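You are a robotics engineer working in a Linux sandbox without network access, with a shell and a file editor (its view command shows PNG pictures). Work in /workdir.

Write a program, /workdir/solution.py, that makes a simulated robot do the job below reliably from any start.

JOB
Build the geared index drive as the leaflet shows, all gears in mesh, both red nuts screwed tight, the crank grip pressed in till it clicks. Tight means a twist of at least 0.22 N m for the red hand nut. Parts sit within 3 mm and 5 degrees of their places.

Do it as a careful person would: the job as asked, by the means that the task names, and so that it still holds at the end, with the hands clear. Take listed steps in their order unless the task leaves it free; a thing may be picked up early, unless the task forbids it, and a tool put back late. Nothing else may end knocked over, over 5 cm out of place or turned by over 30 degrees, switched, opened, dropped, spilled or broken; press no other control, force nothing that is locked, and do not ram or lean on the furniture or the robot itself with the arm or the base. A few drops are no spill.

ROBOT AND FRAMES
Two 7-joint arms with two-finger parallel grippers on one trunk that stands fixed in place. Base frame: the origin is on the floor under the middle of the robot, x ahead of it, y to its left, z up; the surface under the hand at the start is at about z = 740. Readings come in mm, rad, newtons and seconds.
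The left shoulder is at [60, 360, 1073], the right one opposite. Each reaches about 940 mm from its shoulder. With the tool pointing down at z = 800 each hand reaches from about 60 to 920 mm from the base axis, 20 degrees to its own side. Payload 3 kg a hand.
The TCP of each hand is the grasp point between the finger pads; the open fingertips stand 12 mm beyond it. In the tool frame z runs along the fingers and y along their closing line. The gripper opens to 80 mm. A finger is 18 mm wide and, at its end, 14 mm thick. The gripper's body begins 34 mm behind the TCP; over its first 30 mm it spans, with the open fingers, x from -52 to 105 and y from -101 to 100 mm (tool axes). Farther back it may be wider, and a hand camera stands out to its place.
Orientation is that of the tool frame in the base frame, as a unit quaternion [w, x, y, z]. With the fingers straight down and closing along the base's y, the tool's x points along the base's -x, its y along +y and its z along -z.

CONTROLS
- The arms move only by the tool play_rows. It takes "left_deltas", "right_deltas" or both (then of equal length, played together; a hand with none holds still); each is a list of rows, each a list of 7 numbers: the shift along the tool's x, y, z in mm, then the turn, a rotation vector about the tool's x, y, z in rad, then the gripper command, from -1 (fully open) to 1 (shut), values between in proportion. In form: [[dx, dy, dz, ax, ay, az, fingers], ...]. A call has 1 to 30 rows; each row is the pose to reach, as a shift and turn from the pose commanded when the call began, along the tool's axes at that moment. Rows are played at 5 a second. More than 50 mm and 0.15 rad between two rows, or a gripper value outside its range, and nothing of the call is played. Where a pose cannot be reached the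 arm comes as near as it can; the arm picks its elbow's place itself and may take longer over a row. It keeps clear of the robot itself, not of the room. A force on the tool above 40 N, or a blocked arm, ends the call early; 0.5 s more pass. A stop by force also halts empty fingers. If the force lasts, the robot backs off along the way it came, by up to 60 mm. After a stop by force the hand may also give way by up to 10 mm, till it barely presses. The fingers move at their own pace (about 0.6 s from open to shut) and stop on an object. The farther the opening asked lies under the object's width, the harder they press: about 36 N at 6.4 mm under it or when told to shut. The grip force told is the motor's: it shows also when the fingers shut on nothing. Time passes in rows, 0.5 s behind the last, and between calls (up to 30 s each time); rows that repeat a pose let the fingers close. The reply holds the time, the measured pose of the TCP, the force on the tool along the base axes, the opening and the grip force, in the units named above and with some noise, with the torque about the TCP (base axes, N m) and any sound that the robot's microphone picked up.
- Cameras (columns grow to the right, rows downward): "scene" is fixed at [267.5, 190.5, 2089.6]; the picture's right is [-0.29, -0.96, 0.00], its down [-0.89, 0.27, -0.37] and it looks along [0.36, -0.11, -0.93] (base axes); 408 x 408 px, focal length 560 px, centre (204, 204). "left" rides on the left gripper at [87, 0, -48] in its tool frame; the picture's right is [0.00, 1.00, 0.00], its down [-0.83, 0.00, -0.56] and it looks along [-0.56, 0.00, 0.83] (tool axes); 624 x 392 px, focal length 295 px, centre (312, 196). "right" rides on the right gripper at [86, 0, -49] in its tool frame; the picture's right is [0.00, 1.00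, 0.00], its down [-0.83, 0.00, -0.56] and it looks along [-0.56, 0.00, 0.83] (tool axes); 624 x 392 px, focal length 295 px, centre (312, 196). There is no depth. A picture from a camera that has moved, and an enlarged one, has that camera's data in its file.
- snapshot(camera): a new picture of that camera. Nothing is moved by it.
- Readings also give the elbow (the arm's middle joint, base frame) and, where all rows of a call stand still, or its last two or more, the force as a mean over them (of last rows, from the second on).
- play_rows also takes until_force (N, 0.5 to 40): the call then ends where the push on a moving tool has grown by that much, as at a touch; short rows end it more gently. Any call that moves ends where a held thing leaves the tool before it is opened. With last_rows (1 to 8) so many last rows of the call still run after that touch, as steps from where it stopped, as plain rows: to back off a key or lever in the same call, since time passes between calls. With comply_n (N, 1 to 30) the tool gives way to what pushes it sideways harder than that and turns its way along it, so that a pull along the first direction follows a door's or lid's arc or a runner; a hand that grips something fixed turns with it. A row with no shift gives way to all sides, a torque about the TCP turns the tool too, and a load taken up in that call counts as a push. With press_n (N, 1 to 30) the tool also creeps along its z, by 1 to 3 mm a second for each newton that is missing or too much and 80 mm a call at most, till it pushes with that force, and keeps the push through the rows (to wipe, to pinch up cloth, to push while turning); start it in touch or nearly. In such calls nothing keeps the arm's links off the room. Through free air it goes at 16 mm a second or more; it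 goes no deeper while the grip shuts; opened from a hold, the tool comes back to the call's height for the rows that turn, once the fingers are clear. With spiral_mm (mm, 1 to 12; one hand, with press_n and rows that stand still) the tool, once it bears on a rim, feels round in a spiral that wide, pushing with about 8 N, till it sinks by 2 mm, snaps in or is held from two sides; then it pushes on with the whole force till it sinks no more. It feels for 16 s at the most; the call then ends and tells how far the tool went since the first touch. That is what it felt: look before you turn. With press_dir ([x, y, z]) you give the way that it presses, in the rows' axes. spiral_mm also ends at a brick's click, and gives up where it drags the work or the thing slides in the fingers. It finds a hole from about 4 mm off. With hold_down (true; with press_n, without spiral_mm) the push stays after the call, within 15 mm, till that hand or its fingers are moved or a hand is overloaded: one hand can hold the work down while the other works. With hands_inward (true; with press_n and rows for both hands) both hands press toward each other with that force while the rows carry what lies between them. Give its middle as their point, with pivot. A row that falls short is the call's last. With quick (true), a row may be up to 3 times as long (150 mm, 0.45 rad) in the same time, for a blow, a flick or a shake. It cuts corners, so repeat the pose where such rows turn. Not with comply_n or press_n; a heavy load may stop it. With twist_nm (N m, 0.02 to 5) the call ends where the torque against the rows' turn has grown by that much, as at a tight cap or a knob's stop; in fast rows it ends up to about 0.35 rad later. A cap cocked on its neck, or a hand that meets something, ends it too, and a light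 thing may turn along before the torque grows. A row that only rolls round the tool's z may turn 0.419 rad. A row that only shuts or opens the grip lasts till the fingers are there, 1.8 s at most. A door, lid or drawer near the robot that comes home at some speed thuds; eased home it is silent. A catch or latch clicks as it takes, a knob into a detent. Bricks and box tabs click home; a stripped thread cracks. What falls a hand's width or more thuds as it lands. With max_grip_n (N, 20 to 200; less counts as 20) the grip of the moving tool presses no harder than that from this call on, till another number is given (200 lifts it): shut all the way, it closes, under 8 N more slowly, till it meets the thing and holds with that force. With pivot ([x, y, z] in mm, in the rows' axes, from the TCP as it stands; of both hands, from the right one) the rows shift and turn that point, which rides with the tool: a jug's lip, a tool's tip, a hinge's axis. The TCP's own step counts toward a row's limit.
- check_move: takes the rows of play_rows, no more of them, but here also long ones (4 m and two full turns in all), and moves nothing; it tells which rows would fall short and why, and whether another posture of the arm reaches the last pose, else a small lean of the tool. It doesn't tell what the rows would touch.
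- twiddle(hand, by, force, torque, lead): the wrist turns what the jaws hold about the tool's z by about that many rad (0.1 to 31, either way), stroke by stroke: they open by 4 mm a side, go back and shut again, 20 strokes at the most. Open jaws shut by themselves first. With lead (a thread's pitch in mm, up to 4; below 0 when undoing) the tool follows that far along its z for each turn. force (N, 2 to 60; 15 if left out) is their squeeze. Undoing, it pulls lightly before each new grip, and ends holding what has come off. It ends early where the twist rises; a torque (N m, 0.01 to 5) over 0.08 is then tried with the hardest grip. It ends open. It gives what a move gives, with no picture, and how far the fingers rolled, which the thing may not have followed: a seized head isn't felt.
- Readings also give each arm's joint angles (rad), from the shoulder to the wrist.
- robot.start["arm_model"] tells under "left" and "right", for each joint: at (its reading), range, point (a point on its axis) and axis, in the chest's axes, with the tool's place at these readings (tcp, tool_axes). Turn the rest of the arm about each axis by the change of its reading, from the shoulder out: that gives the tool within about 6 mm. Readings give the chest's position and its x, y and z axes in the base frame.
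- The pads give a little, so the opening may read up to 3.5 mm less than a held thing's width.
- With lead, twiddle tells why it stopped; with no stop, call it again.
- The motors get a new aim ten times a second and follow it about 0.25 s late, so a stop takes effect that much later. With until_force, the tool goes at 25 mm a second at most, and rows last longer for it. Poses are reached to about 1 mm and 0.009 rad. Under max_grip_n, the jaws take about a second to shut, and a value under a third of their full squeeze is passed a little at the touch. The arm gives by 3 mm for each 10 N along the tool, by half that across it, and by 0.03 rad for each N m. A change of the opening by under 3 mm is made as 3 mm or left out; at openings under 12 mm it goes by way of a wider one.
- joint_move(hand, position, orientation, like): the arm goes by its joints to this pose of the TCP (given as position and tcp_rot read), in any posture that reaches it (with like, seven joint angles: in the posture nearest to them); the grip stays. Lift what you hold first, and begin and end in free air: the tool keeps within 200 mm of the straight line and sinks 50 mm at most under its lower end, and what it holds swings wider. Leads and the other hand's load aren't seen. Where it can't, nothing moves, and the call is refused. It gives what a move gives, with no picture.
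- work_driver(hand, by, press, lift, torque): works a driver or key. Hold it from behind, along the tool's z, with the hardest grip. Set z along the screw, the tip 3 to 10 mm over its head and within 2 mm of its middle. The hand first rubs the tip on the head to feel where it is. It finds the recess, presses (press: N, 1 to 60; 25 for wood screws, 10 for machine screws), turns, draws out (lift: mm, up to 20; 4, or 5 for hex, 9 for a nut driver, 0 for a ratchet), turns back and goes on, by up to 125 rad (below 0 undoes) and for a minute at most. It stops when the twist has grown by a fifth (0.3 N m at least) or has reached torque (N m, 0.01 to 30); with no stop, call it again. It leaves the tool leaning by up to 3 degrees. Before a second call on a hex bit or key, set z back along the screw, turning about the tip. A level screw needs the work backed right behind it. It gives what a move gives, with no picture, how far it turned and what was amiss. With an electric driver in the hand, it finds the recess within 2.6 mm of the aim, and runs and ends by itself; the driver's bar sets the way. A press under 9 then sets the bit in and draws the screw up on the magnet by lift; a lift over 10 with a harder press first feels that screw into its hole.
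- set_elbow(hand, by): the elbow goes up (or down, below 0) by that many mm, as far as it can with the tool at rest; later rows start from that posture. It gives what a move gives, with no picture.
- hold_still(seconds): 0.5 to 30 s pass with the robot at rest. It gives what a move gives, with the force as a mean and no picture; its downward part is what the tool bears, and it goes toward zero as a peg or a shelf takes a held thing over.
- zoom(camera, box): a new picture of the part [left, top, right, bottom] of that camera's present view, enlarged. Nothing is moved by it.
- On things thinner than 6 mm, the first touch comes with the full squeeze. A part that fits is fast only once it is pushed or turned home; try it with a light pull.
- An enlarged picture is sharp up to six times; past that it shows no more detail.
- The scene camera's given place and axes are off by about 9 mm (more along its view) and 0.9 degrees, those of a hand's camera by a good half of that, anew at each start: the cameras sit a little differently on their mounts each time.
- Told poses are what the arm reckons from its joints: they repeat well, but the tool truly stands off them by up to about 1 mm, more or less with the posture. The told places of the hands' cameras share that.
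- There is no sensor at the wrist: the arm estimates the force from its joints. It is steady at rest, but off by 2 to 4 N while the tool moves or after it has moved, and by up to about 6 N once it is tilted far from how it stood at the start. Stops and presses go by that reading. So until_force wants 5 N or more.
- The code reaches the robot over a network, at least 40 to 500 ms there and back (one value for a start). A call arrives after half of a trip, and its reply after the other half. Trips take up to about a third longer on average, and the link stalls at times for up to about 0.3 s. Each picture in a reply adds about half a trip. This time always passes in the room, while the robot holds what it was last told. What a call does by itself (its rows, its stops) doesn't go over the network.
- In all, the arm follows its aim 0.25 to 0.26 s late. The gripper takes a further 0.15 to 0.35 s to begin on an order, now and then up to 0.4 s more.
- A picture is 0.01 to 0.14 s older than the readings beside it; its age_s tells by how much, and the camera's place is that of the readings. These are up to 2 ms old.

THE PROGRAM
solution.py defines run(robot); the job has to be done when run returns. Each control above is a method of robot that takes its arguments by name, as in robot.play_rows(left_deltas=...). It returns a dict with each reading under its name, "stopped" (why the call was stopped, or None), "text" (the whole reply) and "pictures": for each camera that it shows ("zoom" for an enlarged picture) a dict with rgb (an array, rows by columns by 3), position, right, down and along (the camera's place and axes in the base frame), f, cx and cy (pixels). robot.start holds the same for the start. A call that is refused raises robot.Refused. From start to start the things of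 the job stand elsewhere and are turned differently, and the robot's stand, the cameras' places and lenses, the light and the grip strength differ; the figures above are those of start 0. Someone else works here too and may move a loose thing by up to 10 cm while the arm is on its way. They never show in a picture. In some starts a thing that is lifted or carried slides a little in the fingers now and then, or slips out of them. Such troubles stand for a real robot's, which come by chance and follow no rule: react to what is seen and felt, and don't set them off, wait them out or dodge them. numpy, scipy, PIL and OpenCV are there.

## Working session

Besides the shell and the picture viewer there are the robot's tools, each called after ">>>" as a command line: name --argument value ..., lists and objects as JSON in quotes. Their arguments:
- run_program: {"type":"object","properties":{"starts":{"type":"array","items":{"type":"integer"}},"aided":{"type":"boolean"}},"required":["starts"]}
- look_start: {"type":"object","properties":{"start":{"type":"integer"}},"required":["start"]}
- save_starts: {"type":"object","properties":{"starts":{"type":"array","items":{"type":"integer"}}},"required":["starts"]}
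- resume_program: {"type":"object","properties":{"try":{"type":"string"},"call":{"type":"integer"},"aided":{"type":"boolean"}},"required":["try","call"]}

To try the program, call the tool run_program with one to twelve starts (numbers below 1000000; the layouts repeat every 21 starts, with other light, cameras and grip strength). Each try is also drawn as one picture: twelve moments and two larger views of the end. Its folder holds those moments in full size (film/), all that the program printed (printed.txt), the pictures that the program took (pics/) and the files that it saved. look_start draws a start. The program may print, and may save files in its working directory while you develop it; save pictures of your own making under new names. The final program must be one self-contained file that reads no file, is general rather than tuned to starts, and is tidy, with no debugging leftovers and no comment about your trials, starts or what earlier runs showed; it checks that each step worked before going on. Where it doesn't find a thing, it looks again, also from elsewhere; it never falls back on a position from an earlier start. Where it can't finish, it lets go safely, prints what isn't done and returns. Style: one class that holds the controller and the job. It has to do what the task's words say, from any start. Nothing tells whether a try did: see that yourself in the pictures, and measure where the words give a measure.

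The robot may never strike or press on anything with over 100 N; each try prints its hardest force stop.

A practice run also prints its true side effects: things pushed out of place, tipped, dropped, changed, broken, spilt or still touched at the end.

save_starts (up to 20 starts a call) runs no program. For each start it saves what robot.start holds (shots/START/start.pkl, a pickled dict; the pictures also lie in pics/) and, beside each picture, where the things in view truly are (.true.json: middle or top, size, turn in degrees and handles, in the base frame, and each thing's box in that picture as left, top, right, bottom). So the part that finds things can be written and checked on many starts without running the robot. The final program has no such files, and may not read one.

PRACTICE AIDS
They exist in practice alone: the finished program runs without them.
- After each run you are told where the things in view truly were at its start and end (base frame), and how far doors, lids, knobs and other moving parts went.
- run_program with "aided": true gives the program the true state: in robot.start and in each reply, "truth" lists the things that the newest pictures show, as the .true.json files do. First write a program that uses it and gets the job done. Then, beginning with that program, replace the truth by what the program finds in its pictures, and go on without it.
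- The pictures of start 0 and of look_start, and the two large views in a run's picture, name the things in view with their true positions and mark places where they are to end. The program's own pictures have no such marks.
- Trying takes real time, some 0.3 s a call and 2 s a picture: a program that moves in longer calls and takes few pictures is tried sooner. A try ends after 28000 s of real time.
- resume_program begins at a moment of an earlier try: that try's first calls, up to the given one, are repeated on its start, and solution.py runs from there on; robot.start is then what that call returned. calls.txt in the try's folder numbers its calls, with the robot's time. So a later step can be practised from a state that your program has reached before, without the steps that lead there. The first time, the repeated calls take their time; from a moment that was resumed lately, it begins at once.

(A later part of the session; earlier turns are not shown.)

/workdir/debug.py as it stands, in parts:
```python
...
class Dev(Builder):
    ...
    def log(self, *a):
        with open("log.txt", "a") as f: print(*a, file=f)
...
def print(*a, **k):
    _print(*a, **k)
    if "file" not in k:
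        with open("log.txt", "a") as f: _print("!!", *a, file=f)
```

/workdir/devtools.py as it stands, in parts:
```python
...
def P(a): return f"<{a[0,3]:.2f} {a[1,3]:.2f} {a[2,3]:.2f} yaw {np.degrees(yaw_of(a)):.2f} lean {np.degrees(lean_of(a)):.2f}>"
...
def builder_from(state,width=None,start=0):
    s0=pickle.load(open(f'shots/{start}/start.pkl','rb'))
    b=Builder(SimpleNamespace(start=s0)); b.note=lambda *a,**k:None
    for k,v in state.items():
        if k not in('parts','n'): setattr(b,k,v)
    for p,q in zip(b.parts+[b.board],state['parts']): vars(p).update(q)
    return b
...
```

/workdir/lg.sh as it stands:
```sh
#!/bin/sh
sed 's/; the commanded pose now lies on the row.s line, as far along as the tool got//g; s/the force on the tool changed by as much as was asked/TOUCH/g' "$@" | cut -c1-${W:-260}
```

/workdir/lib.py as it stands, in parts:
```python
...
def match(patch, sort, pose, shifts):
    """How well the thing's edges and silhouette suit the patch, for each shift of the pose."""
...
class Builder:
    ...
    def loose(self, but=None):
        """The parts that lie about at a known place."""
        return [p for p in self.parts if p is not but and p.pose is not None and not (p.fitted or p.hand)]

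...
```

>>> run_program --starts '[63,64,65,66,67,68,69,70,71,72,73,84]' --aided true

```text
start 63: the program ran to its end; ended at 1680 s after 732 calls; force stops 0; side effects: none; picture: runs/020_start63/film.png
truly, at the start (base frame, mm): short white spacer middle [655.0, 321.0, 753.0], turned -73.0 degrees; short white spacer middle [638.0, 378.0, 753.0], turned -73.0 degrees; tall blue spacer middle [620.0, 436.0, 759.0], turned -73.0 degrees; middle gear middle [644.0, -158.0, 752.0], turned -103.0 degrees; crank gear middle [895.0, 292.0, 760.0], turned -98.0 degrees; walnut pinion middle [648.0, -308.0, 746.0], turned -109.0 degrees; marked index gear middle [796.0, -334.0, 752.0], turned -88.0 degrees; beech pillar middle [717.0, 339.0, 771.0], turned -73.0 degrees; beech pillar middle [700.0, 397.0, 771.0], turned -73.0 degrees; cherry bridge middle [861.0, 22.0, 746.0], turned -91.0 degrees; crank arm middle [848.0, 401.0, 746.0], turned -87.0 degrees; red hand nut middle [765.0, -174.0, 749.0], turned -60.0 degrees; red hand nut middle [828.0, -179.0, 749.0], turned -69.0 degrees; crank grip middle [683.0, 454.0, 771.0], turned -73.0 degrees; drive base middle [730.0, 70.0, 785.0], turned -90.0 degrees; peg board middle [668.0, 390.0, 751.0], turned -73.0 degrees
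truly, at the end (base frame, mm): middle gear middle [751.0, 115.0, 778.0], turned 180.0 degrees; crank gear middle [689.0, 151.0, 786.0], turned -75.0 degrees; walnut pinion middle [751.0, 114.0, 784.0], turned -90.0 degrees; marked index gear middle [751.0, 31.0, 791.0], turned -85.0 degrees; beech pillar middle [751.0, 181.0, 780.0], turned 109.0 degrees; beech pillar middle [751.0, -48.0, 780.0], turned -83.0 degrees; cherry bridge middle [861.0, 22.0, 746.0], turned -91.0 degrees; crank arm middle [848.0, 401.0, 746.0], turned -87.0 degrees; red hand nut middle [765.0, -174.0, 749.0], turned -60.0 degrees; red hand nut middle [828.0, -179.0, 749.0], turned -69.0 degrees; crank grip middle [683.0, 454.0, 771.0], turned -73.0 degrees; peg board middle [668.0, 390.0, 751.0], turned -73.0 degrees
Trouble: the white spacer slipped out of the fingers
Trouble: the white spacer has moved
Trouble: the white spacer slipped out of the fingers
Trouble: the white spacer has moved
Trouble: the crank gear slipped out of the fingers
Trouble: the pillar slipped out of the fingers
Trouble: the pillar isn't where it was seen
Trouble: the pillar slipped out of the fingers
Trouble: no way to slide the bridge within reach
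Trouble: no way to slide the bridge within reach
Trouble: no way to slide the bridge within reach
Trouble: no way to slide the bridge within reach
Trouble: no way to slide the bridge within reach
Trouble: no way to slide the bridge within reach
Trouble: no way to slide the bridge within reach
Trouble: no way to slide the bridge within reach
Trouble: no way to slide the bridge within reach
Trouble: no way to slide the bridge within reach
Not done: bridge, nut, nut, crank arm, crank grip

start 64: the program ran to its end; ended at 2278 s after 993 calls; force stops 1, the hardest at 40 N; side effects: drive grip is still touched; picture: runs/020_start64/film.png
truly, at the start (base frame, mm): short white spacer middle [564.0, 281.0, 753.0], turned -95.0 degrees; short white spacer middle [569.0, 341.0, 753.0], turned -95.0 degrees; tall blue spacer middle [574.0, 401.0, 759.0], turned -95.0 degrees; middle gear middle [680.0, -161.0, 752.0], turned -79.0 degrees; crank gear middle [823.0, 317.0, 760.0], turned -86.0 degrees; walnut pinion middle [575.0, -316.0, 746.0], turned -94.0 degrees; marked index gear middle [811.0, -330.0, 752.0], turned -109.0 degrees; beech pillar middle [628.0, 276.0, 771.0], turned -95.0 degrees; beech pillar middle [633.0, 336.0, 771.0], turned -95.0 degrees; cherry bridge middle [865.0, 87.0, 746.0], turned -91.0 degrees; crank arm middle [761.0, 431.0, 746.0], turned -73.0 degrees; red hand nut middle [819.0, -124.0, 749.0], turned -72.0 degrees; red hand nut middle [801.0, -212.0, 749.0], turned -72.0 degrees; crank grip middle [638.0, 395.0, 771.0], turned -95.0 degrees; peg board middle [601.0, 341.0, 751.0], turned -95.0 degrees; drive base middle [730.0, 70.0, 785.0], turned -90.0 degrees
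truly, at the end (base frame, mm): middle gear middle [750.0, 114.0, 778.0], turned 119.0 degrees; crank gear middle [688.0, 150.0, 786.0], turned -136.0 degrees; walnut pinion middle [750.0, 114.0, 784.0], turned -59.0 degrees; marked index gear middle [750.0, 30.0, 791.0], turned -96.0 degrees; beech pillar middle [751.0, 181.0, 780.0], turned -96.0 degrees; beech pillar middle [750.0, -49.0, 780.0], turned 117.0 degrees; cherry bridge middle [751.0, 66.0, 809.0], turned -90.0 degrees; crank arm middle [697.0, 159.0, 801.0], turned 44.0 degrees; red hand nut middle [750.0, 181.0, 824.0], turned 7.0 degrees; red hand nut middle [750.0, -49.0, 824.0], turned -57.0 degrees; crank grip middle [558.0, 126.0, 790.0], turned -127.0 degrees; drive base middle [730.0, 69.0, 785.0], turned -90.0 degrees; peg board middle [602.0, 342.0, 751.0], turned -95.0 degrees
Trouble: the white spacer slipped out of the fingers
Trouble: the crank gear slipped out of the fingers
Trouble: the pillar slipped out of the fingers
Trouble: the pillar slipped out of the fingers
Trouble: the nut can't be taken where it lies
Trouble: the nut can't be taken where it lies
Trouble: the nut slipped out of the fingers
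Trouble: the nut slipped out of the fingers
Trouble: the crank grip slipped out of the fingers
Trouble: the crank grip slipped out of the fingers
Trouble: the crank grip didn't click
Trouble: the crank arm doesn't show clearly
Trouble: the crank arm doesn't show clearly
Trouble: the crank arm doesn't show clearly
Trouble: the crank arm doesn't show clearly
Trouble: the crank arm doesn't show clearly
Trouble: the crank arm doesn't show clearly
Trouble: the crank arm doesn't show clearly
Trouble: something lies where the part was to be put
Trouble: something lies where the part was to be put
Trouble: something lies where the part was to be put
Not done: crank grip

start 65: the program ran to its end; ended at 1032 s after 390 calls; force stops 0; side effects: none; picture: runs/020_start65/film.png
truly, at the start (base frame, mm): short white spacer middle [588.0, 330.0, 753.0], turned -102.0 degrees; short white spacer middle [600.0, 389.0, 753.0], turned -102.0 degrees; tall blue spacer middle [612.0, 448.0, 759.0], turned -102.0 degrees; middle gear middle [608.0, -163.0, 752.0], turned -63.0 degrees; crank gear middle [787.0, 276.0, 760.0], turned -81.0 degrees; walnut pinion middle [636.0, -331.0, 746.0], turned -84.0 degrees; marked index gear middle [836.0, -289.0, 752.0], turned -101.0 degrees; beech pillar middle [651.0, 317.0, 771.0], turned -102.0 degrees; beech pillar middle [664.0, 376.0, 771.0], turned -102.0 degrees; cherry bridge middle [877.0, 42.0, 746.0], turned -87.0 degrees; crank arm middle [891.0, 386.0, 746.0], turned -100.0 degrees; red hand nut middle [717.0, -158.0, 749.0], turned -79.0 degrees; red hand nut middle [802.0, -145.0, 749.0], turned -128.0 degrees; crank grip middle [676.0, 435.0, 771.0], turned -102.0 degrees; peg board middle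 [632.0, 385.0, 751.0], turned -102.0 degrees; drive base middle [730.0, 70.0, 785.0], turned -90.0 degrees
truly, at the end (base frame, mm): short white spacer middle [688.0, 151.0, 762.0], turned -83.0 degrees; tall blue spacer middle [751.0, 31.0, 768.0], turned -97.0 degrees; middle gear middle [751.0, 115.0, 778.0], turned -88.0 degrees; crank gear middle [725.0, 189.0, 778.0], turned -91.0 degrees; walnut pinion middle [636.0, -331.0, 746.0], turned -84.0 degrees; marked index gear middle [836.0, -289.0, 752.0], turned -101.0 degrees; beech pillar middle [651.0, 317.0, 771.0], turned -102.0 degrees; beech pillar middle [664.0, 376.0, 771.0], turned -102.0 degrees; cherry bridge middle [877.0, 42.0, 746.0], turned -87.0 degrees; crank arm middle [891.0, 386.0, 746.0], turned -100.0 degrees; red hand nut middle [717.0, -158.0, 749.0], turned -79.0 degrees; red hand nut middle [802.0, -145.0, 749.0], turned -128.0 degrees; crank grip middle [676.0, 435.0, 771.0], turned -102.0 degrees; peg board middle [632.0, 385.0, 751.0], turned -102.0 degrees
Trouble: the white spacer slipped out of the fingers
Trouble: the blue spacer slipped out of the fingers
Trouble: the crank gear slipped out of the fingers
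Trouble: the crank gear isn't where it was seen
Trouble: the crank gear slipped out of the fingers
Trouble: the crank gear can't be taken where it lies
Trouble: the crank gear can't be taken where it lies
Trouble: the crank gear can't be taken where it lies
Trouble: the crank gear can't be taken where it lies
Trouble: the crank gear can't be taken where it lies
Trouble: the crank gear can't be taken where it lies
Trouble: the crank gear can't be taken where it lies
Not done: crank gear, pinion, index gear, pillar, pillar, bridge, nut, nut, crank arm, crank grip

start 66: the program ran to its end; ended at 1982 s after 806 calls; force stops 0; side effects: none; picture: runs/020_start66/film.png
truly, at the start (base frame, mm): short white spacer middle [594.0, 294.0, 753.0], turned -83.0 degrees; short white spacer middle [587.0, 354.0, 753.0], turned -83.0 degrees; tall blue spacer middle [580.0, 413.0, 759.0], turned -83.0 degrees; middle gear middle [685.0, -179.0, 752.0], turned -91.0 degrees; crank gear middle [795.0, 288.0, 760.0], turned -106.0 degrees; walnut pinion middle [684.0, -321.0, 746.0], turned -97.0 degrees; marked index gear middle [847.0, -304.0, 752.0], turned -79.0 degrees; beech pillar middle [659.0, 302.0, 771.0], turned -83.0 degrees; beech pillar middle [652.0, 361.0, 771.0], turned -83.0 degrees; cherry bridge middle [877.0, 83.0, 746.0], turned -82.0 degrees; crank arm middle [832.0, 421.0, 746.0], turned -104.0 degrees; red hand nut middle [864.0, -96.0, 749.0], turned -93.0 degrees; red hand nut middle [781.0, -158.0, 749.0], turned -91.0 degrees; crank grip middle [644.0, 421.0, 771.0], turned -83.0 degrees; peg board middle [619.0, 360.0, 751.0], turned -83.0 degrees; drive base middle [730.0, 70.0, 785.0], turned -90.0 degrees
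truly, at the end (base frame, mm): middle gear middle [750.0, 114.0, 778.0], turned -89.0 degrees; crank gear middle [687.0, 150.0, 786.0], turned -77.0 degrees; walnut pinion middle [749.0, 114.0, 784.0], turned -89.0 degrees; marked index gear middle [750.0, 30.0, 791.0], turned -24.0 degrees; beech pillar middle [749.0, 181.0, 780.0], turned -82.0 degrees; beech pillar middle [750.0, -49.0, 780.0], turned -112.0 degrees; cherry bridge middle [750.0, 66.0, 809.0], turned -90.0 degrees; crank arm middle [684.0, 163.0, 800.0], turned 103.0 degrees; red hand nut middle [750.0, 181.0, 824.0], turned 126.0 degrees; red hand nut middle [750.0, -49.0, 824.0], turned -57.0 degrees; crank grip middle [680.0, 180.0, 817.0], turned -98.0 degrees; peg board middle [619.0, 360.0, 751.0], turned -83.0 degrees
Trouble: the white spacer slipped out of the fingers
Trouble: the white spacer slipped out of the fingers
Trouble: the middle gear slipped out of the fingers
Trouble: the crank gear slipped out of the fingers
Trouble: the pinion slipped out of the fingers
Trouble: the pillar slipped out of the fingers
Trouble: the nut can't be taken where it lies
Trouble: the nut can't be taken where it lies
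Trouble: the nut can't be taken where it lies
Trouble: the nut can't be taken where it lies
Trouble: the nut can't be taken where it lies
Trouble: the nut slipped out of the fingers
Trouble: the nut has shifted in the fingers
The drive is built.

start 67: the program ran to its end; ended at 729 s after 274 calls; force stops 0; side effects: none; picture: runs/020_start67/film.png
truly, at the start (base frame, mm): short white spacer middle [598.0, 309.0, 753.0], turned -94.0 degrees; short white spacer middle [603.0, 369.0, 753.0], turned -94.0 degrees; tall blue spacer middle [607.0, 429.0, 759.0], turned -94.0 degrees; middle gear middle [619.0, -166.0, 752.0], turned -48.0 degrees; crank gear middle [846.0, 312.0, 760.0], turned -63.0 degrees; walnut pinion middle [661.0, -315.0, 746.0], turned -78.0 degrees; marked index gear middle [834.0, -331.0, 752.0], turned -63.0 degrees; beech pillar middle [663.0, 304.0, 771.0], turned -94.0 degrees; beech pillar middle [667.0, 364.0, 771.0], turned -94.0 degrees; cherry bridge middle [865.0, 25.0, 746.0], turned -96.0 degrees; crank arm middle [814.0, 427.0, 746.0], turned -104.0 degrees; red hand nut middle [792.0, -119.0, 749.0], turned -78.0 degrees; red hand nut middle [861.0, -144.0, 749.0], turned -102.0 degrees; crank grip middle [672.0, 424.0, 771.0], turned -94.0 degrees; drive base middle [730.0, 70.0, 785.0], turned -90.0 degrees; peg board middle [635.0, 369.0, 751.0], turned -94.0 degrees
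truly, at the end (base frame, mm): short white spacer middle [750.0, 115.0, 762.0], turned -84.0 degrees; short white spacer middle [617.0, 329.0, 753.0], turned -92.0 degrees; tall blue spacer middle [607.0, 429.0, 759.0], turned -94.0 degrees; middle gear middle [619.0, -166.0, 752.0], turned -48.0 degrees; crank gear middle [846.0, 312.0, 760.0], turned -63.0 degrees; walnut pinion middle [661.0, -315.0, 746.0], turned -78.0 degrees; marked index gear middle [834.0, -331.0, 752.0], turned -63.0 degrees; beech pillar middle [663.0, 304.0, 771.0], turned -94.0 degrees; beech pillar middle [667.0, 364.0, 771.0], turned -94.0 degrees; cherry bridge middle [865.0, 25.0, 746.0], turned -96.0 degrees; crank arm middle [814.0, 427.0, 746.0], turned -104.0 degrees; red hand nut middle [792.0, -119.0, 749.0], turned -78.0 degrees; red hand nut middle [861.0, -144.0, 749.0], turned -102.0 degrees; crank grip middle [672.0, 424.0, 771.0], turned -94.0 degrees; peg board middle [635.0, 369.0, 751.0], turned -94.0 degrees
Trouble: the white spacer slipped out of the fingers
Trouble: the white spacer slipped out of the fingers
Trouble: the white spacer can't be taken where it lies
Trouble: the white spacer can't be taken where it lies
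Trouble: the white spacer can't be taken where it lies
Trouble: the white spacer can't be taken where it lies
Trouble: the white spacer can't be taken where it lies
Trouble: the white spacer can't be taken where it lies
Trouble: the white spacer can't be taken where it lies
Trouble: the white spacer can't be taken where it lies
Trouble: the white spacer can't be taken where it lies
Not done: white spacer, blue spacer, middle gear, crank gear, pinion, index gear, pillar, pillar, bridge, nut, nut, crank arm, crank grip

start 68: the program ran to its end; ended at 1470 s after 644 calls; force stops 0; side effects: none; picture: runs/020_start68/film.png
truly, at the start (base frame, mm): short white spacer middle [606.0, 324.0, 753.0], turned -101.0 degrees; short white spacer middle [617.0, 383.0, 753.0], turned -101.0 degrees; tall blue spacer middle [628.0, 442.0, 759.0], turned -101.0 degrees; middle gear middle [618.0, -171.0, 752.0], turned -53.0 degrees; crank gear middle [799.0, 283.0, 760.0], turned -101.0 degrees; walnut pinion middle [713.0, -350.0, 746.0], turned -42.0 degrees; marked index gear middle [845.0, -309.0, 752.0], turned -85.0 degrees; beech pillar middle [670.0, 312.0, 771.0], turned -101.0 degrees; beech pillar middle [681.0, 371.0, 771.0], turned -101.0 degrees; cherry bridge middle [868.0, 36.0, 746.0], turned -90.0 degrees; crank arm middle [771.0, 413.0, 746.0], turned -78.0 degrees; red hand nut middle [725.0, -175.0, 749.0], turned -74.0 degrees; red hand nut middle [865.0, -134.0, 749.0], turned -60.0 degrees; crank grip middle [692.0, 430.0, 771.0], turned -101.0 degrees; peg board middle [650.0, 379.0, 751.0], turned -101.0 degrees; drive base middle [730.0, 70.0, 785.0], turned -90.0 degrees
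truly, at the end (base frame, mm): middle gear middle [749.0, 114.0, 778.0], turned -90.0 degrees; crank gear middle [687.0, 150.0, 786.0], turned -78.0 degrees; walnut pinion middle [749.0, 113.0, 784.0], turned 0.0 degrees; marked index gear middle [749.0, 30.0, 791.0], turned -84.0 degrees; beech pillar middle [750.0, 181.0, 780.0], turned -101.0 degrees; beech pillar middle [749.0, -49.0, 780.0], turned 170.0 degrees; cherry bridge middle [749.0, 66.0, 809.0], turned -90.0 degrees; crank arm middle [684.0, 163.0, 800.0], turned 102.0 degrees; red hand nut middle [749.0, -49.0, 824.0], turned -117.0 degrees; red hand nut middle [749.0, 181.0, 824.0], turned 125.0 degrees; crank grip middle [680.0, 180.0, 816.0], turned -117.0 degrees; peg board middle [650.0, 379.0, 751.0], turned -101.0 degrees
Trouble: the white spacer slipped out of the fingers
Trouble: the crank gear slipped out of the fingers
Trouble: the pinion slipped out of the fingers
Trouble: the pillar slipped out of the fingers
Trouble: the nut slipped out of the fingers
The drive is built.

start 69: the program ran to its end; ended at 3160 s after 915 calls; force stops 0; side effects: none; picture: runs/020_start69/film.png
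truly, at the start (base frame, mm): short white spacer middle [667.0, 274.0, 753.0], turned -79.0 degrees; short white spacer middle [655.0, 333.0, 753.0], turned -79.0 degrees; tall blue spacer middle [644.0, 392.0, 759.0], turned -79.0 degrees; middle gear middle [673.0, -153.0, 752.0], turned -99.0 degrees; crank gear middle [820.0, 312.0, 760.0], turned -88.0 degrees; walnut pinion middle [668.0, -305.0, 746.0], turned -69.0 degrees; marked index gear middle [818.0, -328.0, 752.0], turned -111.0 degrees; beech pillar middle [731.0, 287.0, 771.0], turned -79.0 degrees; beech pillar middle [719.0, 346.0, 771.0], turned -79.0 degrees; cherry bridge middle [896.0, 157.0, 746.0], turned -85.0 degrees; crank arm middle [826.0, 405.0, 746.0], turned -116.0 degrees; red hand nut middle [810.0, -194.0, 749.0], turned -122.0 degrees; red hand nut middle [888.0, -95.0, 749.0], turned -68.0 degrees; crank grip middle [707.0, 404.0, 771.0], turned -79.0 degrees; drive base middle [730.0, 70.0, 785.0], turned -90.0 degrees; peg board middle [687.0, 342.0, 751.0], turned -79.0 degrees
truly, at the end (base frame, mm): short white spacer middle [751.0, 114.0, 762.0], turned -99.0 degrees; short white spacer middle [688.0, 150.0, 762.0], turned -70.0 degrees; tall blue spacer middle [750.0, 30.0, 768.0], turned -109.0 degrees; middle gear middle [718.0, -55.0, 808.0], turned -61.0 degrees; crank gear middle [820.0, 312.0, 760.0], turned -88.0 degrees; walnut pinion middle [668.0, -305.0, 746.0], turned -69.0 degrees; marked index gear middle [818.0, -328.0, 752.0], turned -111.0 degrees; beech pillar middle [731.0, 287.0, 771.0], turned -79.0 degrees; beech pillar middle [719.0, 346.0, 771.0], turned -79.0 degrees; cherry bridge middle [896.0, 157.0, 746.0], turned -85.0 degrees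; crank arm middle [826.0, 405.0, 746.0], turned -116.0 degrees; red hand nut middle [810.0, -194.0, 749.0], turned -122.0 degrees; red hand nut middle [888.0, -95.0, 749.0], turned -68.0 degrees; crank grip middle [707.0, 404.0, 771.0], turned -79.0 degrees; peg board middle [687.0, 342.0, 751.0], turned -79.0 degrees
Trouble: the white spacer slipped out of the fingers
Trouble: the white spacer slipped out of the fingers
Trouble: the middle gear slipped out of the fingers
Trouble: the middle gear wasn't found
Trouble: the middle gear wasn't found
Trouble: the middle gear wasn't found
Trouble: the middle gear wasn't found
Trouble: the middle gear wasn't found
Trouble: the middle gear wasn't found
Trouble: the middle gear wasn't found
Trouble: the middle gear wasn't found
Trouble: the middle gear wasn't found
Not done: middle gear, crank gear, pinion, index gear, pillar, pillar, bridge, nut, nut, crank arm, crank grip

start 70: the program ran to its end; ended at 2735 s after 946 calls; force stops 0; side effects: drive nut1 on the floor; picture: runs/020_start70/film.png
truly, at the start (base frame, mm): short white spacer middle [564.0, 279.0, 753.0], turned -94.0 degrees; short white spacer middle [568.0, 339.0, 753.0], turned -94.0 degrees; tall blue spacer middle [573.0, 399.0, 759.0], turned -94.0 degrees; middle gear middle [679.0, -174.0, 752.0], turned -76.0 degrees; crank gear middle [748.0, 309.0, 760.0], turned -107.0 degrees; walnut pinion middle [604.0, -296.0, 746.0], turned -110.0 degrees; marked index gear middle [833.0, -307.0, 752.0], turned -87.0 degrees; beech pillar middle [629.0, 274.0, 771.0], turned -94.0 degrees; beech pillar middle [633.0, 334.0, 771.0], turned -94.0 degrees; cherry bridge middle [880.0, 57.0, 746.0], turned -99.0 degrees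; crank arm middle [777.0, 411.0, 746.0], turned -104.0 degrees; red hand nut middle [781.0, -160.0, 749.0], turned -87.0 degrees; red hand nut middle [874.0, -136.0, 749.0], turned -94.0 degrees; crank grip middle [637.0, 394.0, 771.0], turned -94.0 degrees; peg board middle [601.0, 339.0, 751.0], turned -94.0 degrees; drive base middle [730.0, 70.0, 785.0], turned -90.0 degrees
truly, at the end (base frame, mm): middle gear middle [749.0, 115.0, 778.0], turned 90.0 degrees; crank gear middle [687.0, 151.0, 786.0], turned -74.0 degrees; walnut pinion middle [749.0, 114.0, 784.0], turned -90.0 degrees; marked index gear middle [749.0, 31.0, 791.0], turned -84.0 degrees; beech pillar middle [750.0, 182.0, 780.0], turned -109.0 degrees; beech pillar middle [749.0, -48.0, 780.0], turned -114.0 degrees; cherry bridge middle [749.0, 68.0, 809.0], turned -90.0 degrees; crank arm middle [777.0, 411.0, 746.0], turned -104.0 degrees; red hand nut middle [749.0, 182.0, 824.0], turned -123.0 degrees; red hand nut middle [655.0, -273.0, 9.0], turned -66.0 degrees; crank grip middle [637.0, 395.0, 771.0], turned -94.0 degrees; peg board middle [601.0, 340.0, 751.0], turned -94.0 degrees
Trouble: the middle gear slipped out of the fingers
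Trouble: the pinion slipped out of the fingers
Trouble: the pillar slipped out of the fingers
Trouble: the nut slipped out of the fingers
Trouble: the nut has shifted in the fingers
Trouble: the nut slipped out of the fingers
Trouble: the nut wasn't found
Trouble: the nut wasn't found
Trouble: the nut wasn't found
Trouble: the nut wasn't found
Trouble: the nut wasn't found
Trouble: the nut wasn't found
Trouble: the nut wasn't found
Trouble: the nut wasn't found
Trouble: the nut wasn't found
Not done: nut, crank arm, crank grip

start 71: the program ran to its end; ended at 2214 s after 850 calls; force stops 0; side effects: none; picture: runs/020_start71/film.png
truly, at the start (base frame, mm): short white spacer middle [617.0, 318.0, 753.0], turned -77.0 degrees; short white spacer middle [603.0, 376.0, 753.0], turned -77.0 degrees; tall blue spacer middle [589.0, 435.0, 759.0], turned -77.0 degrees; middle gear middle [653.0, -199.0, 752.0], turned -82.0 degrees; crank gear middle [829.0, 291.0, 760.0], turned -89.0 degrees; walnut pinion middle [696.0, -347.0, 746.0], turned -85.0 degrees; marked index gear middle [810.0, -310.0, 752.0], turned -86.0 degrees; beech pillar middle [680.0, 333.0, 771.0], turned -77.0 degrees; beech pillar middle [666.0, 391.0, 771.0], turned -77.0 degrees; cherry bridge middle [896.0, 81.0, 746.0], turned -98.0 degrees; crank arm middle [932.0, 321.0, 746.0], turned -69.0 degrees; red hand nut middle [820.0, -181.0, 749.0], turned -83.0 degrees; red hand nut middle [744.0, -195.0, 749.0], turned -89.0 degrees; crank grip middle [652.0, 450.0, 771.0], turned -77.0 degrees; peg board middle [634.0, 386.0, 751.0], turned -77.0 degrees; drive base middle [730.0, 70.0, 785.0], turned -90.0 degrees
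truly, at the end (base frame, mm): middle gear middle [750.0, 114.0, 778.0], turned 90.0 degrees; crank gear middle [687.0, 150.0, 786.0], turned -77.0 degrees; walnut pinion middle [750.0, 115.0, 784.0], turned -90.0 degrees; marked index gear middle [750.0, 30.0, 791.0], turned -84.0 degrees; beech pillar middle [750.0, 181.0, 780.0], turned -83.0 degrees; cherry bridge middle [750.0, 66.0, 809.0], turned -90.0 degrees; crank arm middle [932.0, 321.0, 746.0], turned -69.0 degrees; red hand nut middle [788.0, -122.0, 749.0], turned -60.0 degrees; red hand nut middle [749.0, 181.0, 824.0], turned -115.0 degrees; crank grip middle [652.0, 450.0, 771.0], turned -77.0 degrees; peg board middle [634.0, 386.0, 751.0], turned -77.0 degrees
Trouble: the white spacer slipped out of the fingers
Trouble: the white spacer slipped out of the fingers
Trouble: the blue spacer slipped out of the fingers
Trouble: the pinion slipped out of the fingers
Trouble: the nut slipped out of the fingers
Trouble: the nut has shifted in the fingers
Trouble: the grasp of the nut failed
Trouble: the nut slipped out of the fingers
Trouble: the right hand didn't get there (None)
Trouble: the right hand didn't get there (None)
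Trouble: the right hand didn't get there (None)
Trouble: the right hand didn't get there (None)
Trouble: the right hand didn't get there (None)
Trouble: the right hand didn't get there (None)
Trouble: the right hand didn't get there (None)
Trouble: the right hand didn't get there (None)
Not done: nut, crank arm, crank grip

start 72: the program ran to its end; ended at 2254 s after 780 calls; force stops 0; side effects: none; picture: runs/020_start72/film.png
truly, at the start (base frame, mm): short white spacer middle [627.0, 318.0, 753.0], turned -85.0 degrees; short white spacer middle [622.0, 378.0, 753.0], turned -85.0 degrees; tall blue spacer middle [617.0, 437.0, 759.0], turned -85.0 degrees; middle gear middle [684.0, -169.0, 752.0], turned -83.0 degrees; crank gear middle [888.0, 295.0, 760.0], turned -72.0 degrees; walnut pinion middle [687.0, -317.0, 746.0], turned -97.0 degrees; marked index gear middle [826.0, -282.0, 752.0], turned -89.0 degrees; beech pillar middle [692.0, 323.0, 771.0], turned -85.0 degrees; beech pillar middle [687.0, 383.0, 771.0], turned -85.0 degrees; cherry bridge middle [866.0, 97.0, 746.0], turned -83.0 degrees; crank arm middle [788.0, 356.0, 746.0], turned -114.0 degrees; red hand nut middle [856.0, -96.0, 749.0], turned -72.0 degrees; red hand nut middle [827.0, -172.0, 749.0], turned -85.0 degrees; crank grip middle [682.0, 443.0, 771.0], turned -85.0 degrees; peg board middle [654.0, 383.0, 751.0], turned -85.0 degrees; drive base middle [730.0, 70.0, 785.0], turned -90.0 degrees
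truly, at the end (base frame, mm): short white spacer middle [688.0, 150.0, 762.0], turned -91.0 degrees; tall blue spacer middle [750.0, 30.0, 768.0], turned -125.0 degrees; middle gear middle [722.0, 63.0, 809.0], turned 142.0 degrees; crank gear middle [888.0, 295.0, 760.0], turned -72.0 degrees; walnut pinion middle [687.0, -317.0, 746.0], turned -97.0 degrees; marked index gear middle [826.0, -282.0, 752.0], turned -89.0 degrees; beech pillar middle [692.0, 323.0, 771.0], turned -85.0 degrees; beech pillar middle [687.0, 383.0, 771.0], turned -85.0 degrees; cherry bridge middle [866.0, 97.0, 746.0], turned -83.0 degrees; crank arm middle [788.0, 356.0, 746.0], turned -114.0 degrees; red hand nut middle [856.0, -96.0, 749.0], turned -72.0 degrees; red hand nut middle [827.0, -172.0, 749.0], turned -85.0 degrees; crank grip middle [682.0, 443.0, 771.0], turned -85.0 degrees; peg board middle [654.0, 383.0, 751.0], turned -85.0 degrees
Trouble: the white spacer slipped out of the fingers
Trouble: the white spacer isn't where it was seen
Trouble: the white spacer slipped out of the fingers
Trouble: the blue spacer slipped out of the fingers
Trouble: the middle gear slipped out of the fingers
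Trouble: the middle gear wasn't found
Trouble: the middle gear wasn't found
Trouble: the middle gear wasn't found
Trouble: the middle gear wasn't found
Trouble: the middle gear wasn't found
Trouble: the middle gear wasn't found
Trouble: the middle gear wasn't found
Trouble: the middle gear wasn't found
Trouble: the middle gear wasn't found
Not done: middle gear, crank gear, pinion, index gear, pillar, pillar, bridge, nut, nut, crank arm, crank grip

start 73: the program ran to its end; ended at 2457 s after 980 calls; force stops 0; side effects: none; picture: runs/020_start73/film.png
truly, at the start (base frame, mm): short white spacer middle [668.0, 274.0, 753.0], turned -87.0 degrees; short white spacer middle [665.0, 334.0, 753.0], turned -87.0 degrees; tall blue spacer middle [661.0, 394.0, 759.0], turned -87.0 degrees; middle gear middle [660.0, -148.0, 752.0], turned -90.0 degrees; crank gear middle [874.0, 225.0, 760.0], turned -64.0 degrees; walnut pinion middle [640.0, -265.0, 746.0], turned -72.0 degrees; marked index gear middle [855.0, -301.0, 752.0], turned -83.0 degrees; beech pillar middle [733.0, 277.0, 771.0], turned -87.0 degrees; beech pillar middle [729.0, 337.0, 771.0], turned -87.0 degrees; cherry bridge middle [863.0, 38.0, 746.0], turned -85.0 degrees; crank arm middle [808.0, 411.0, 746.0], turned -90.0 degrees; red hand nut middle [819.0, -170.0, 749.0], turned -105.0 degrees; red hand nut middle [749.0, -115.0, 749.0], turned -76.0 degrees; crank grip middle [726.0, 397.0, 771.0], turned -87.0 degrees; drive base middle [730.0, 70.0, 785.0], turned -90.0 degrees; peg board middle [697.0, 338.0, 751.0], turned -87.0 degrees
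truly, at the end (base frame, mm): middle gear middle [749.0, 115.0, 778.0], turned 180.0 degrees; crank gear middle [686.0, 151.0, 786.0], turned -104.0 degrees; walnut pinion middle [749.0, 115.0, 784.0], turned -90.0 degrees; marked index gear middle [749.0, 31.0, 791.0], turned -84.0 degrees; beech pillar middle [749.0, 182.0, 780.0], turned -84.0 degrees; beech pillar middle [750.0, -48.0, 780.0], turned -156.0 degrees; cherry bridge middle [749.0, 68.0, 809.0], turned -90.0 degrees; crank arm middle [689.0, 164.0, 800.0], turned 76.0 degrees; red hand nut middle [749.0, 182.0, 824.0], turned 8.0 degrees; red hand nut middle [749.0, -48.0, 824.0], turned 62.0 degrees; crank grip middle [575.0, 33.0, 750.0], turned -179.0 degrees; peg board middle [697.0, 339.0, 751.0], turned -87.0 degrees
Trouble: the white spacer slipped out of the fingers
Trouble: the blue spacer slipped out of the fingers
Trouble: the blue spacer isn't where it was seen
Trouble: the middle gear slipped out of the fingers
Trouble: the pinion slipped out of the fingers
Trouble: the pillar slipped out of the fingers
Trouble: the crank arm slipped out of the fingers
Trouble: the nut has shifted in the fingers
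Trouble: the nut slipped out of the fingers
Trouble: the crank grip slipped out of the fingers
Trouble: the crank arm doesn't show clearly
Trouble: the crank arm doesn't show clearly
Trouble: the crank arm doesn't show clearly
Trouble: the crank arm doesn't show clearly
Trouble: the crank arm doesn't show clearly
Trouble: the crank arm doesn't show clearly
Trouble: the crank arm doesn't show clearly
Trouble: the crank arm doesn't show clearly
Trouble: the crank arm doesn't show clearly
Not done: crank grip

start 84: the program ran to its end; ended at 1112 s after 509 calls; force stops 0; side effects: none; picture: runs/020_start84/film.png
truly, at the start (base frame, mm): short white spacer middle [655.0, 321.0, 753.0], turned -73.0 degrees; short white spacer middle [637.0, 378.0, 753.0], turned -73.0 degrees; tall blue spacer middle [620.0, 436.0, 759.0], turned -73.0 degrees; middle gear middle [644.0, -158.0, 752.0], turned -103.0 degrees; crank gear middle [895.0, 293.0, 760.0], turned -98.0 degrees; walnut pinion middle [648.0, -308.0, 746.0], turned -109.0 degrees; marked index gear middle [796.0, -334.0, 752.0], turned -88.0 degrees; beech pillar middle [717.0, 339.0, 771.0], turned -73.0 degrees; beech pillar middle [700.0, 397.0, 771.0], turned -73.0 degrees; cherry bridge middle [861.0, 22.0, 746.0], turned -91.0 degrees; crank arm middle [848.0, 401.0, 746.0], turned -87.0 degrees; red hand nut middle [765.0, -174.0, 749.0], turned -60.0 degrees; red hand nut middle [828.0, -178.0, 749.0], turned -69.0 degrees; crank grip middle [683.0, 454.0, 771.0], turned -73.0 degrees; drive base middle [730.0, 70.0, 785.0], turned -90.0 degrees; peg board middle [668.0, 390.0, 751.0], turned -73.0 degrees
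truly, at the end (base frame, mm): short white spacer middle [749.0, 113.0, 766.0], turned 118.0 degrees; short white spacer middle [687.0, 149.0, 765.0], turned -75.0 degrees; tall blue spacer middle [574.0, 9.0, 750.0], turned 43.0 degrees; middle gear middle [644.0, -158.0, 752.0], turned -103.0 degrees; crank gear middle [895.0, 293.0, 760.0], turned -98.0 degrees; walnut pinion middle [648.0, -308.0, 746.0], turned -109.0 degrees; marked index gear middle [796.0, -334.0, 752.0], turned -88.0 degrees; beech pillar middle [717.0, 339.0, 771.0], turned -73.0 degrees; beech pillar middle [700.0, 397.0, 771.0], turned -73.0 degrees; cherry bridge middle [861.0, 22.0, 746.0], turned -91.0 degrees; crank arm middle [848.0, 401.0, 746.0], turned -87.0 degrees; red hand nut middle [765.0, -174.0, 749.0], turned -60.0 degrees; red hand nut middle [828.0, -178.0, 749.0], turned -69.0 degrees; crank grip middle [683.0, 454.0, 771.0], turned -73.0 degrees; peg board middle [668.0, 390.0, 751.0], turned -73.0 degrees
Trouble: the white spacer slipped out of the fingers
Trouble: the white spacer slipped out of the fingers
Trouble: the white spacer slipped out of the fingers
Trouble: the white spacer isn't seated
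Trouble: the base doesn't show clearly
Trouble: the blue spacer slipped out of the fingers
Trouble: the base doesn't show clearly
Trouble: the base doesn't show clearly
Trouble: the base doesn't show clearly
Trouble: the base doesn't show clearly
Trouble: the blue spacer slipped out of the fingers
Trouble: the base doesn't show clearly
Trouble: the base doesn't show clearly
Trouble: the blue spacer slipped out of the fingers
Trouble: the base doesn't show clearly
Not done: blue spacer, middle gear, crank gear, pinion, index gear, pillar, pillar, bridge, nut, nut, crank arm, crank grip
```

```bash
cd /workdir; cat > sl.sh <<'EOF'
#!/bin/sh
# sl.sh run from to  (call numbers)
awk -v a=$2 -v b=$3 '{ if (match($0,/^\[[0-9]+ /)) n=substr($0,2,RLENGTH-2)+0; else if (match($0,/^   <[0-9]+ /)) n=substr($0,5,RLENGTH-5)+0; if (n>=a && n<=b) print }' runs/$1/log.txt | grep -v "  close\|CHECKPOINT tr\|\]  spot \|calibration view\|^\[[0-9 s]*\]  $" | W=${W:-200} ./lg.sh
EOF
chmod +x sl.sh; grep -n "CHECKPOINT ck09\|leaflet" runs/020_start63/log.txt | cut -c1-400; ls runs/020_start63/*.pkl | grep -v "/o" | tail -12; cat > t27.py <<'EOF'
from devtools import *
import sys,time
d=pickle.load(open('runs/020_start63/ck09.pkl','rb')); d.pop('start'); b=builder_from(d)
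print([(p.sort.name,P(p.pose)) for p in b.loose()], P(b.board.pose), P(b.base))
print(b.leaflet[::24][:,:2].round().tolist())
d=pickle.load(open('runs/017_start21/ck09.pkl','rb')); d.pop('start'); b=builder_from(d)
print([(p.sort.name,P(p.pose)) for p in b.loose()], P(b.board.pose), P(b.base))
print(b.leaflet[::24][:,:2].round().tolist())
EOF
python3 t27.py; grep "slide" runs/017_start21/log.txt
```

```text
35:[76 132s]  leaflet [[1185.0, 209.0], [990.0, 160.0], [981.0, 110.0], [971.0, 60.0], [961.0, 10.0], [956.0, -40.0], [946.0, -90.0], [938.0, -140.0], [931.0, -190.0], [1021.0, -240.0]] bench (516, -584, 686, 1293)
409:[651 1458s]  CHECKPOINT ck09 real 4100s
runs/020_start63/tr0103.pkl
runs/020_start63/tr0168.pkl
runs/020_start63/tr0183.pkl
runs/020_start63/tr0301.pkl
runs/020_start63/tr0421.pkl
runs/020_start63/tr0463.pkl
runs/020_start63/tr0613.pkl
runs/020_start63/tr0651.pkl
runs/020_start63/tr0652.pkl
runs/020_start63/tr0679.pkl
runs/020_start63/tr0705.pkl
runs/020_start63/tr0731.pkl
[('bridge', '<846.40 22.77 741.49 yaw 82.12 lean 0.00>'), ('nut', '<764.61 -171.84 741.19 yaw 59.37 lean 0.00>'), ('nut', '<827.66 -178.48 741.19 yaw 53.04 lean 0.00>'), ('crank arm', '<849.57 400.94 740.78 yaw -86.81 lean 0.00>'), ('crank grip', '<683.96 454.12 750.78 yaw 0.04 lean 0.00>')] <668.54 390.02 740.78 yaw 106.46 lean 0.00> <731.01 69.97 758.51 yaw -90.07 lean 0.00>
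[[1185.0, 209.0], [1021.0, 200.0], [996.0, 190.0], [991.0, 180.0], [991.0, 170.0], [990.0, 160.0], [986.0, 150.0], [986.0, 140.0], [981.0, 130.0], [981.0, 120.0], [981.0, 110.0], [978.0, 100.0], [976.0, 90.0], [975.0, 80.0], [971.0, 70.0], [971.0, 60.0], [971.0, 50.0], [966.0, 40.0], [966.0, 30.0], [966.0, 20.0], [961.0, 10.0], [961.0, -0.0], [961.0, -10.0], [960.0, -20.0], [959.0, -30.0], [956.0, -40.0], [953.0, -50.0], [953.0, -60.0], [951.0, -70.0], [948.0, -80.0], [946.0, -90.0], [946.0, -100.0], [943.0, -110.0], [943.0, -120.0], [941.0, -130.0], [938.0, -140.0], [938.0, -150.0], [936.0, -160.0], [933.0, -170.0], [933.0, -180.0], [931.0, -190.0], [928.0, -200.0], [928.0, -210.0], [927.0, -220.0], [937.0, -230.0], [1021.0, -240.0], [1081.0, -250.0]]
[('bridge', '<859.69 19.92 740.60 yaw -91.41 lean 0.00>'), ('nut', '<825.82 -180.98 740.60 yaw 48.87 lean 0.00>'), ('nut', '<764.99 -174.89 740.60 yaw 59.29 lean 0.00>'), ('crank arm', '<849.32 400.40 740.60 yaw -86.75 lean 0.00>'), ('crank grip', '<684.00 454.52 750.60 yaw 0.00 lean 0.00>')] <668.70 389.35 740.60 yaw 106.43 lean 0.00> <730.67 69.24 758.70 yaw -90.04 lean 0.00>
[[1182.0, 209.0], [1031.0, 199.0], [995.0, 189.0], [990.0, 179.0], [990.0, 169.0], [987.0, 159.0], [986.0, 149.0], [985.0, 139.0], [982.0, 129.0], [980.0, 119.0], [980.0, 109.0], [977.0, 99.0], [975.0, 89.0], [974.0, 79.0], [972.0, 69.0], [970.0, 59.0], [969.0, 49.0], [967.0, 39.0], [965.0, 29.0], [964.0, 19.0], [962.0, 9.0], [960.0, -1.0], [960.0, -11.0], [958.0, -21.0], [957.0, -31.0], [955.0, -41.0], [952.0, -51.0], [951.0, -61.0], [950.0, -71.0], [949.0, -81.0], [946.0, -91.0], [946.0, -101.0], [942.0, -111.0], [941.0, -121.0], [941.0, -131.0], [939.0, -141.0], [936.0, -151.0], [936.0, -161.0], [932.0, -171.0], [931.0, -181.0], [929.0, -191.0],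 [927.0, -201.0], [926.0, -211.0], [925.0, -221.0], [930.0, -231.0], [941.0, -241.0], [966.0, -251.0]]
[344 559s]  slide left <865.1 104.8 767.2 yaw -1.4 lean 156.0> to <839.7 319.9 740.6 yaw -81.4 lean 0.0>
[362 593s]  slide left <865.1 104.8 767.2 yaw -1.4 lean 156.0> to <839.7 319.9 740.6 yaw -81.4 lean 0.0>
```

```bash
cd /workdir && grep "spot bridge" runs/020_start63/log.txt | cut -c1-220; for s in 64 65 66 67 68 69 70 71 72 73 84; do echo $s $(grep "CHECKPOINT" runs/020_start$s/log.txt | tail -1); done; nproc
```

```text
[76 132s]  spot bridge [((0.94), ([860.,  22., 741.])), ((0.89), ([861.,  22., 741.])), ((0.8), ([861.,  23., 741.])), ((0.53), ([859., -44., 741.])), ((0.53), ([857., -45., 741.])), ((0.51), ([859., -45., 741.]))]
[98 197s]  spot bridge [((0.72), ([860.,  35., 741.])), ((0.62), ([861.,  33., 741.]))]
[129 275s]  spot bridge [((0.91), ([861.,  23., 741.])), ((0.54), ([859., -45., 741.])), ((0.54), ([861.,  43., 741.])), ((0.52), ([858., -46., 741.]))]
[178 380s]  spot bridge [((0.89), ([860.,  23., 741.])), ((0.55), ([857.,  23., 741.]))]
[209 454s]  spot bridge [((0.83), ([861.,  23., 741.])), ((0.53), ([858., -46., 741.])), ((0.53), ([859., -45., 741.]))]
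[311 636s]  spot bridge [((0.53), ([846.,  23., 741.]))]
[431 852s]  spot bridge []
[459 936s]  spot bridge []
[489 1009s]  spot bridge []
[499 1057s]  spot bridge []
[525 1122s]  spot bridge []
[535 1171s]  spot bridge []
[545 1217s]  spot bridge []
[573 1298s]  spot bridge []
[623 1401s]  spot bridge []
[679 1512s]  spot bridge []
[705 1580s]  spot bridge []
[731 1647s]  spot bridge []
64 [966 2225s] CHECKPOINT tr0966 real 5437s
65 [389 998s] CHECKPOINT tr0389 real 3377s
66 [805 1978s] CHECKPOINT ck14 real 4799s
67 [273 695s] CHECKPOINT tr0273 real 2766s
68 [643 1466s] CHECKPOINT ck14 real 3590s
69 [846 2854s] CHECKPOINT tr0846 real 8539s
70 [919 2621s] CHECKPOINT tr0919 real 5239s
71 [845 2201s] CHECKPOINT tr0845 real 4548s
72 [733 2061s] CHECKPOINT tr0733 real 6764s
73 [966 2430s] CHECKPOINT tr0966 real 5237s
84 [477 1038s] CHECKPOINT tr0477 real 3394s
2
```

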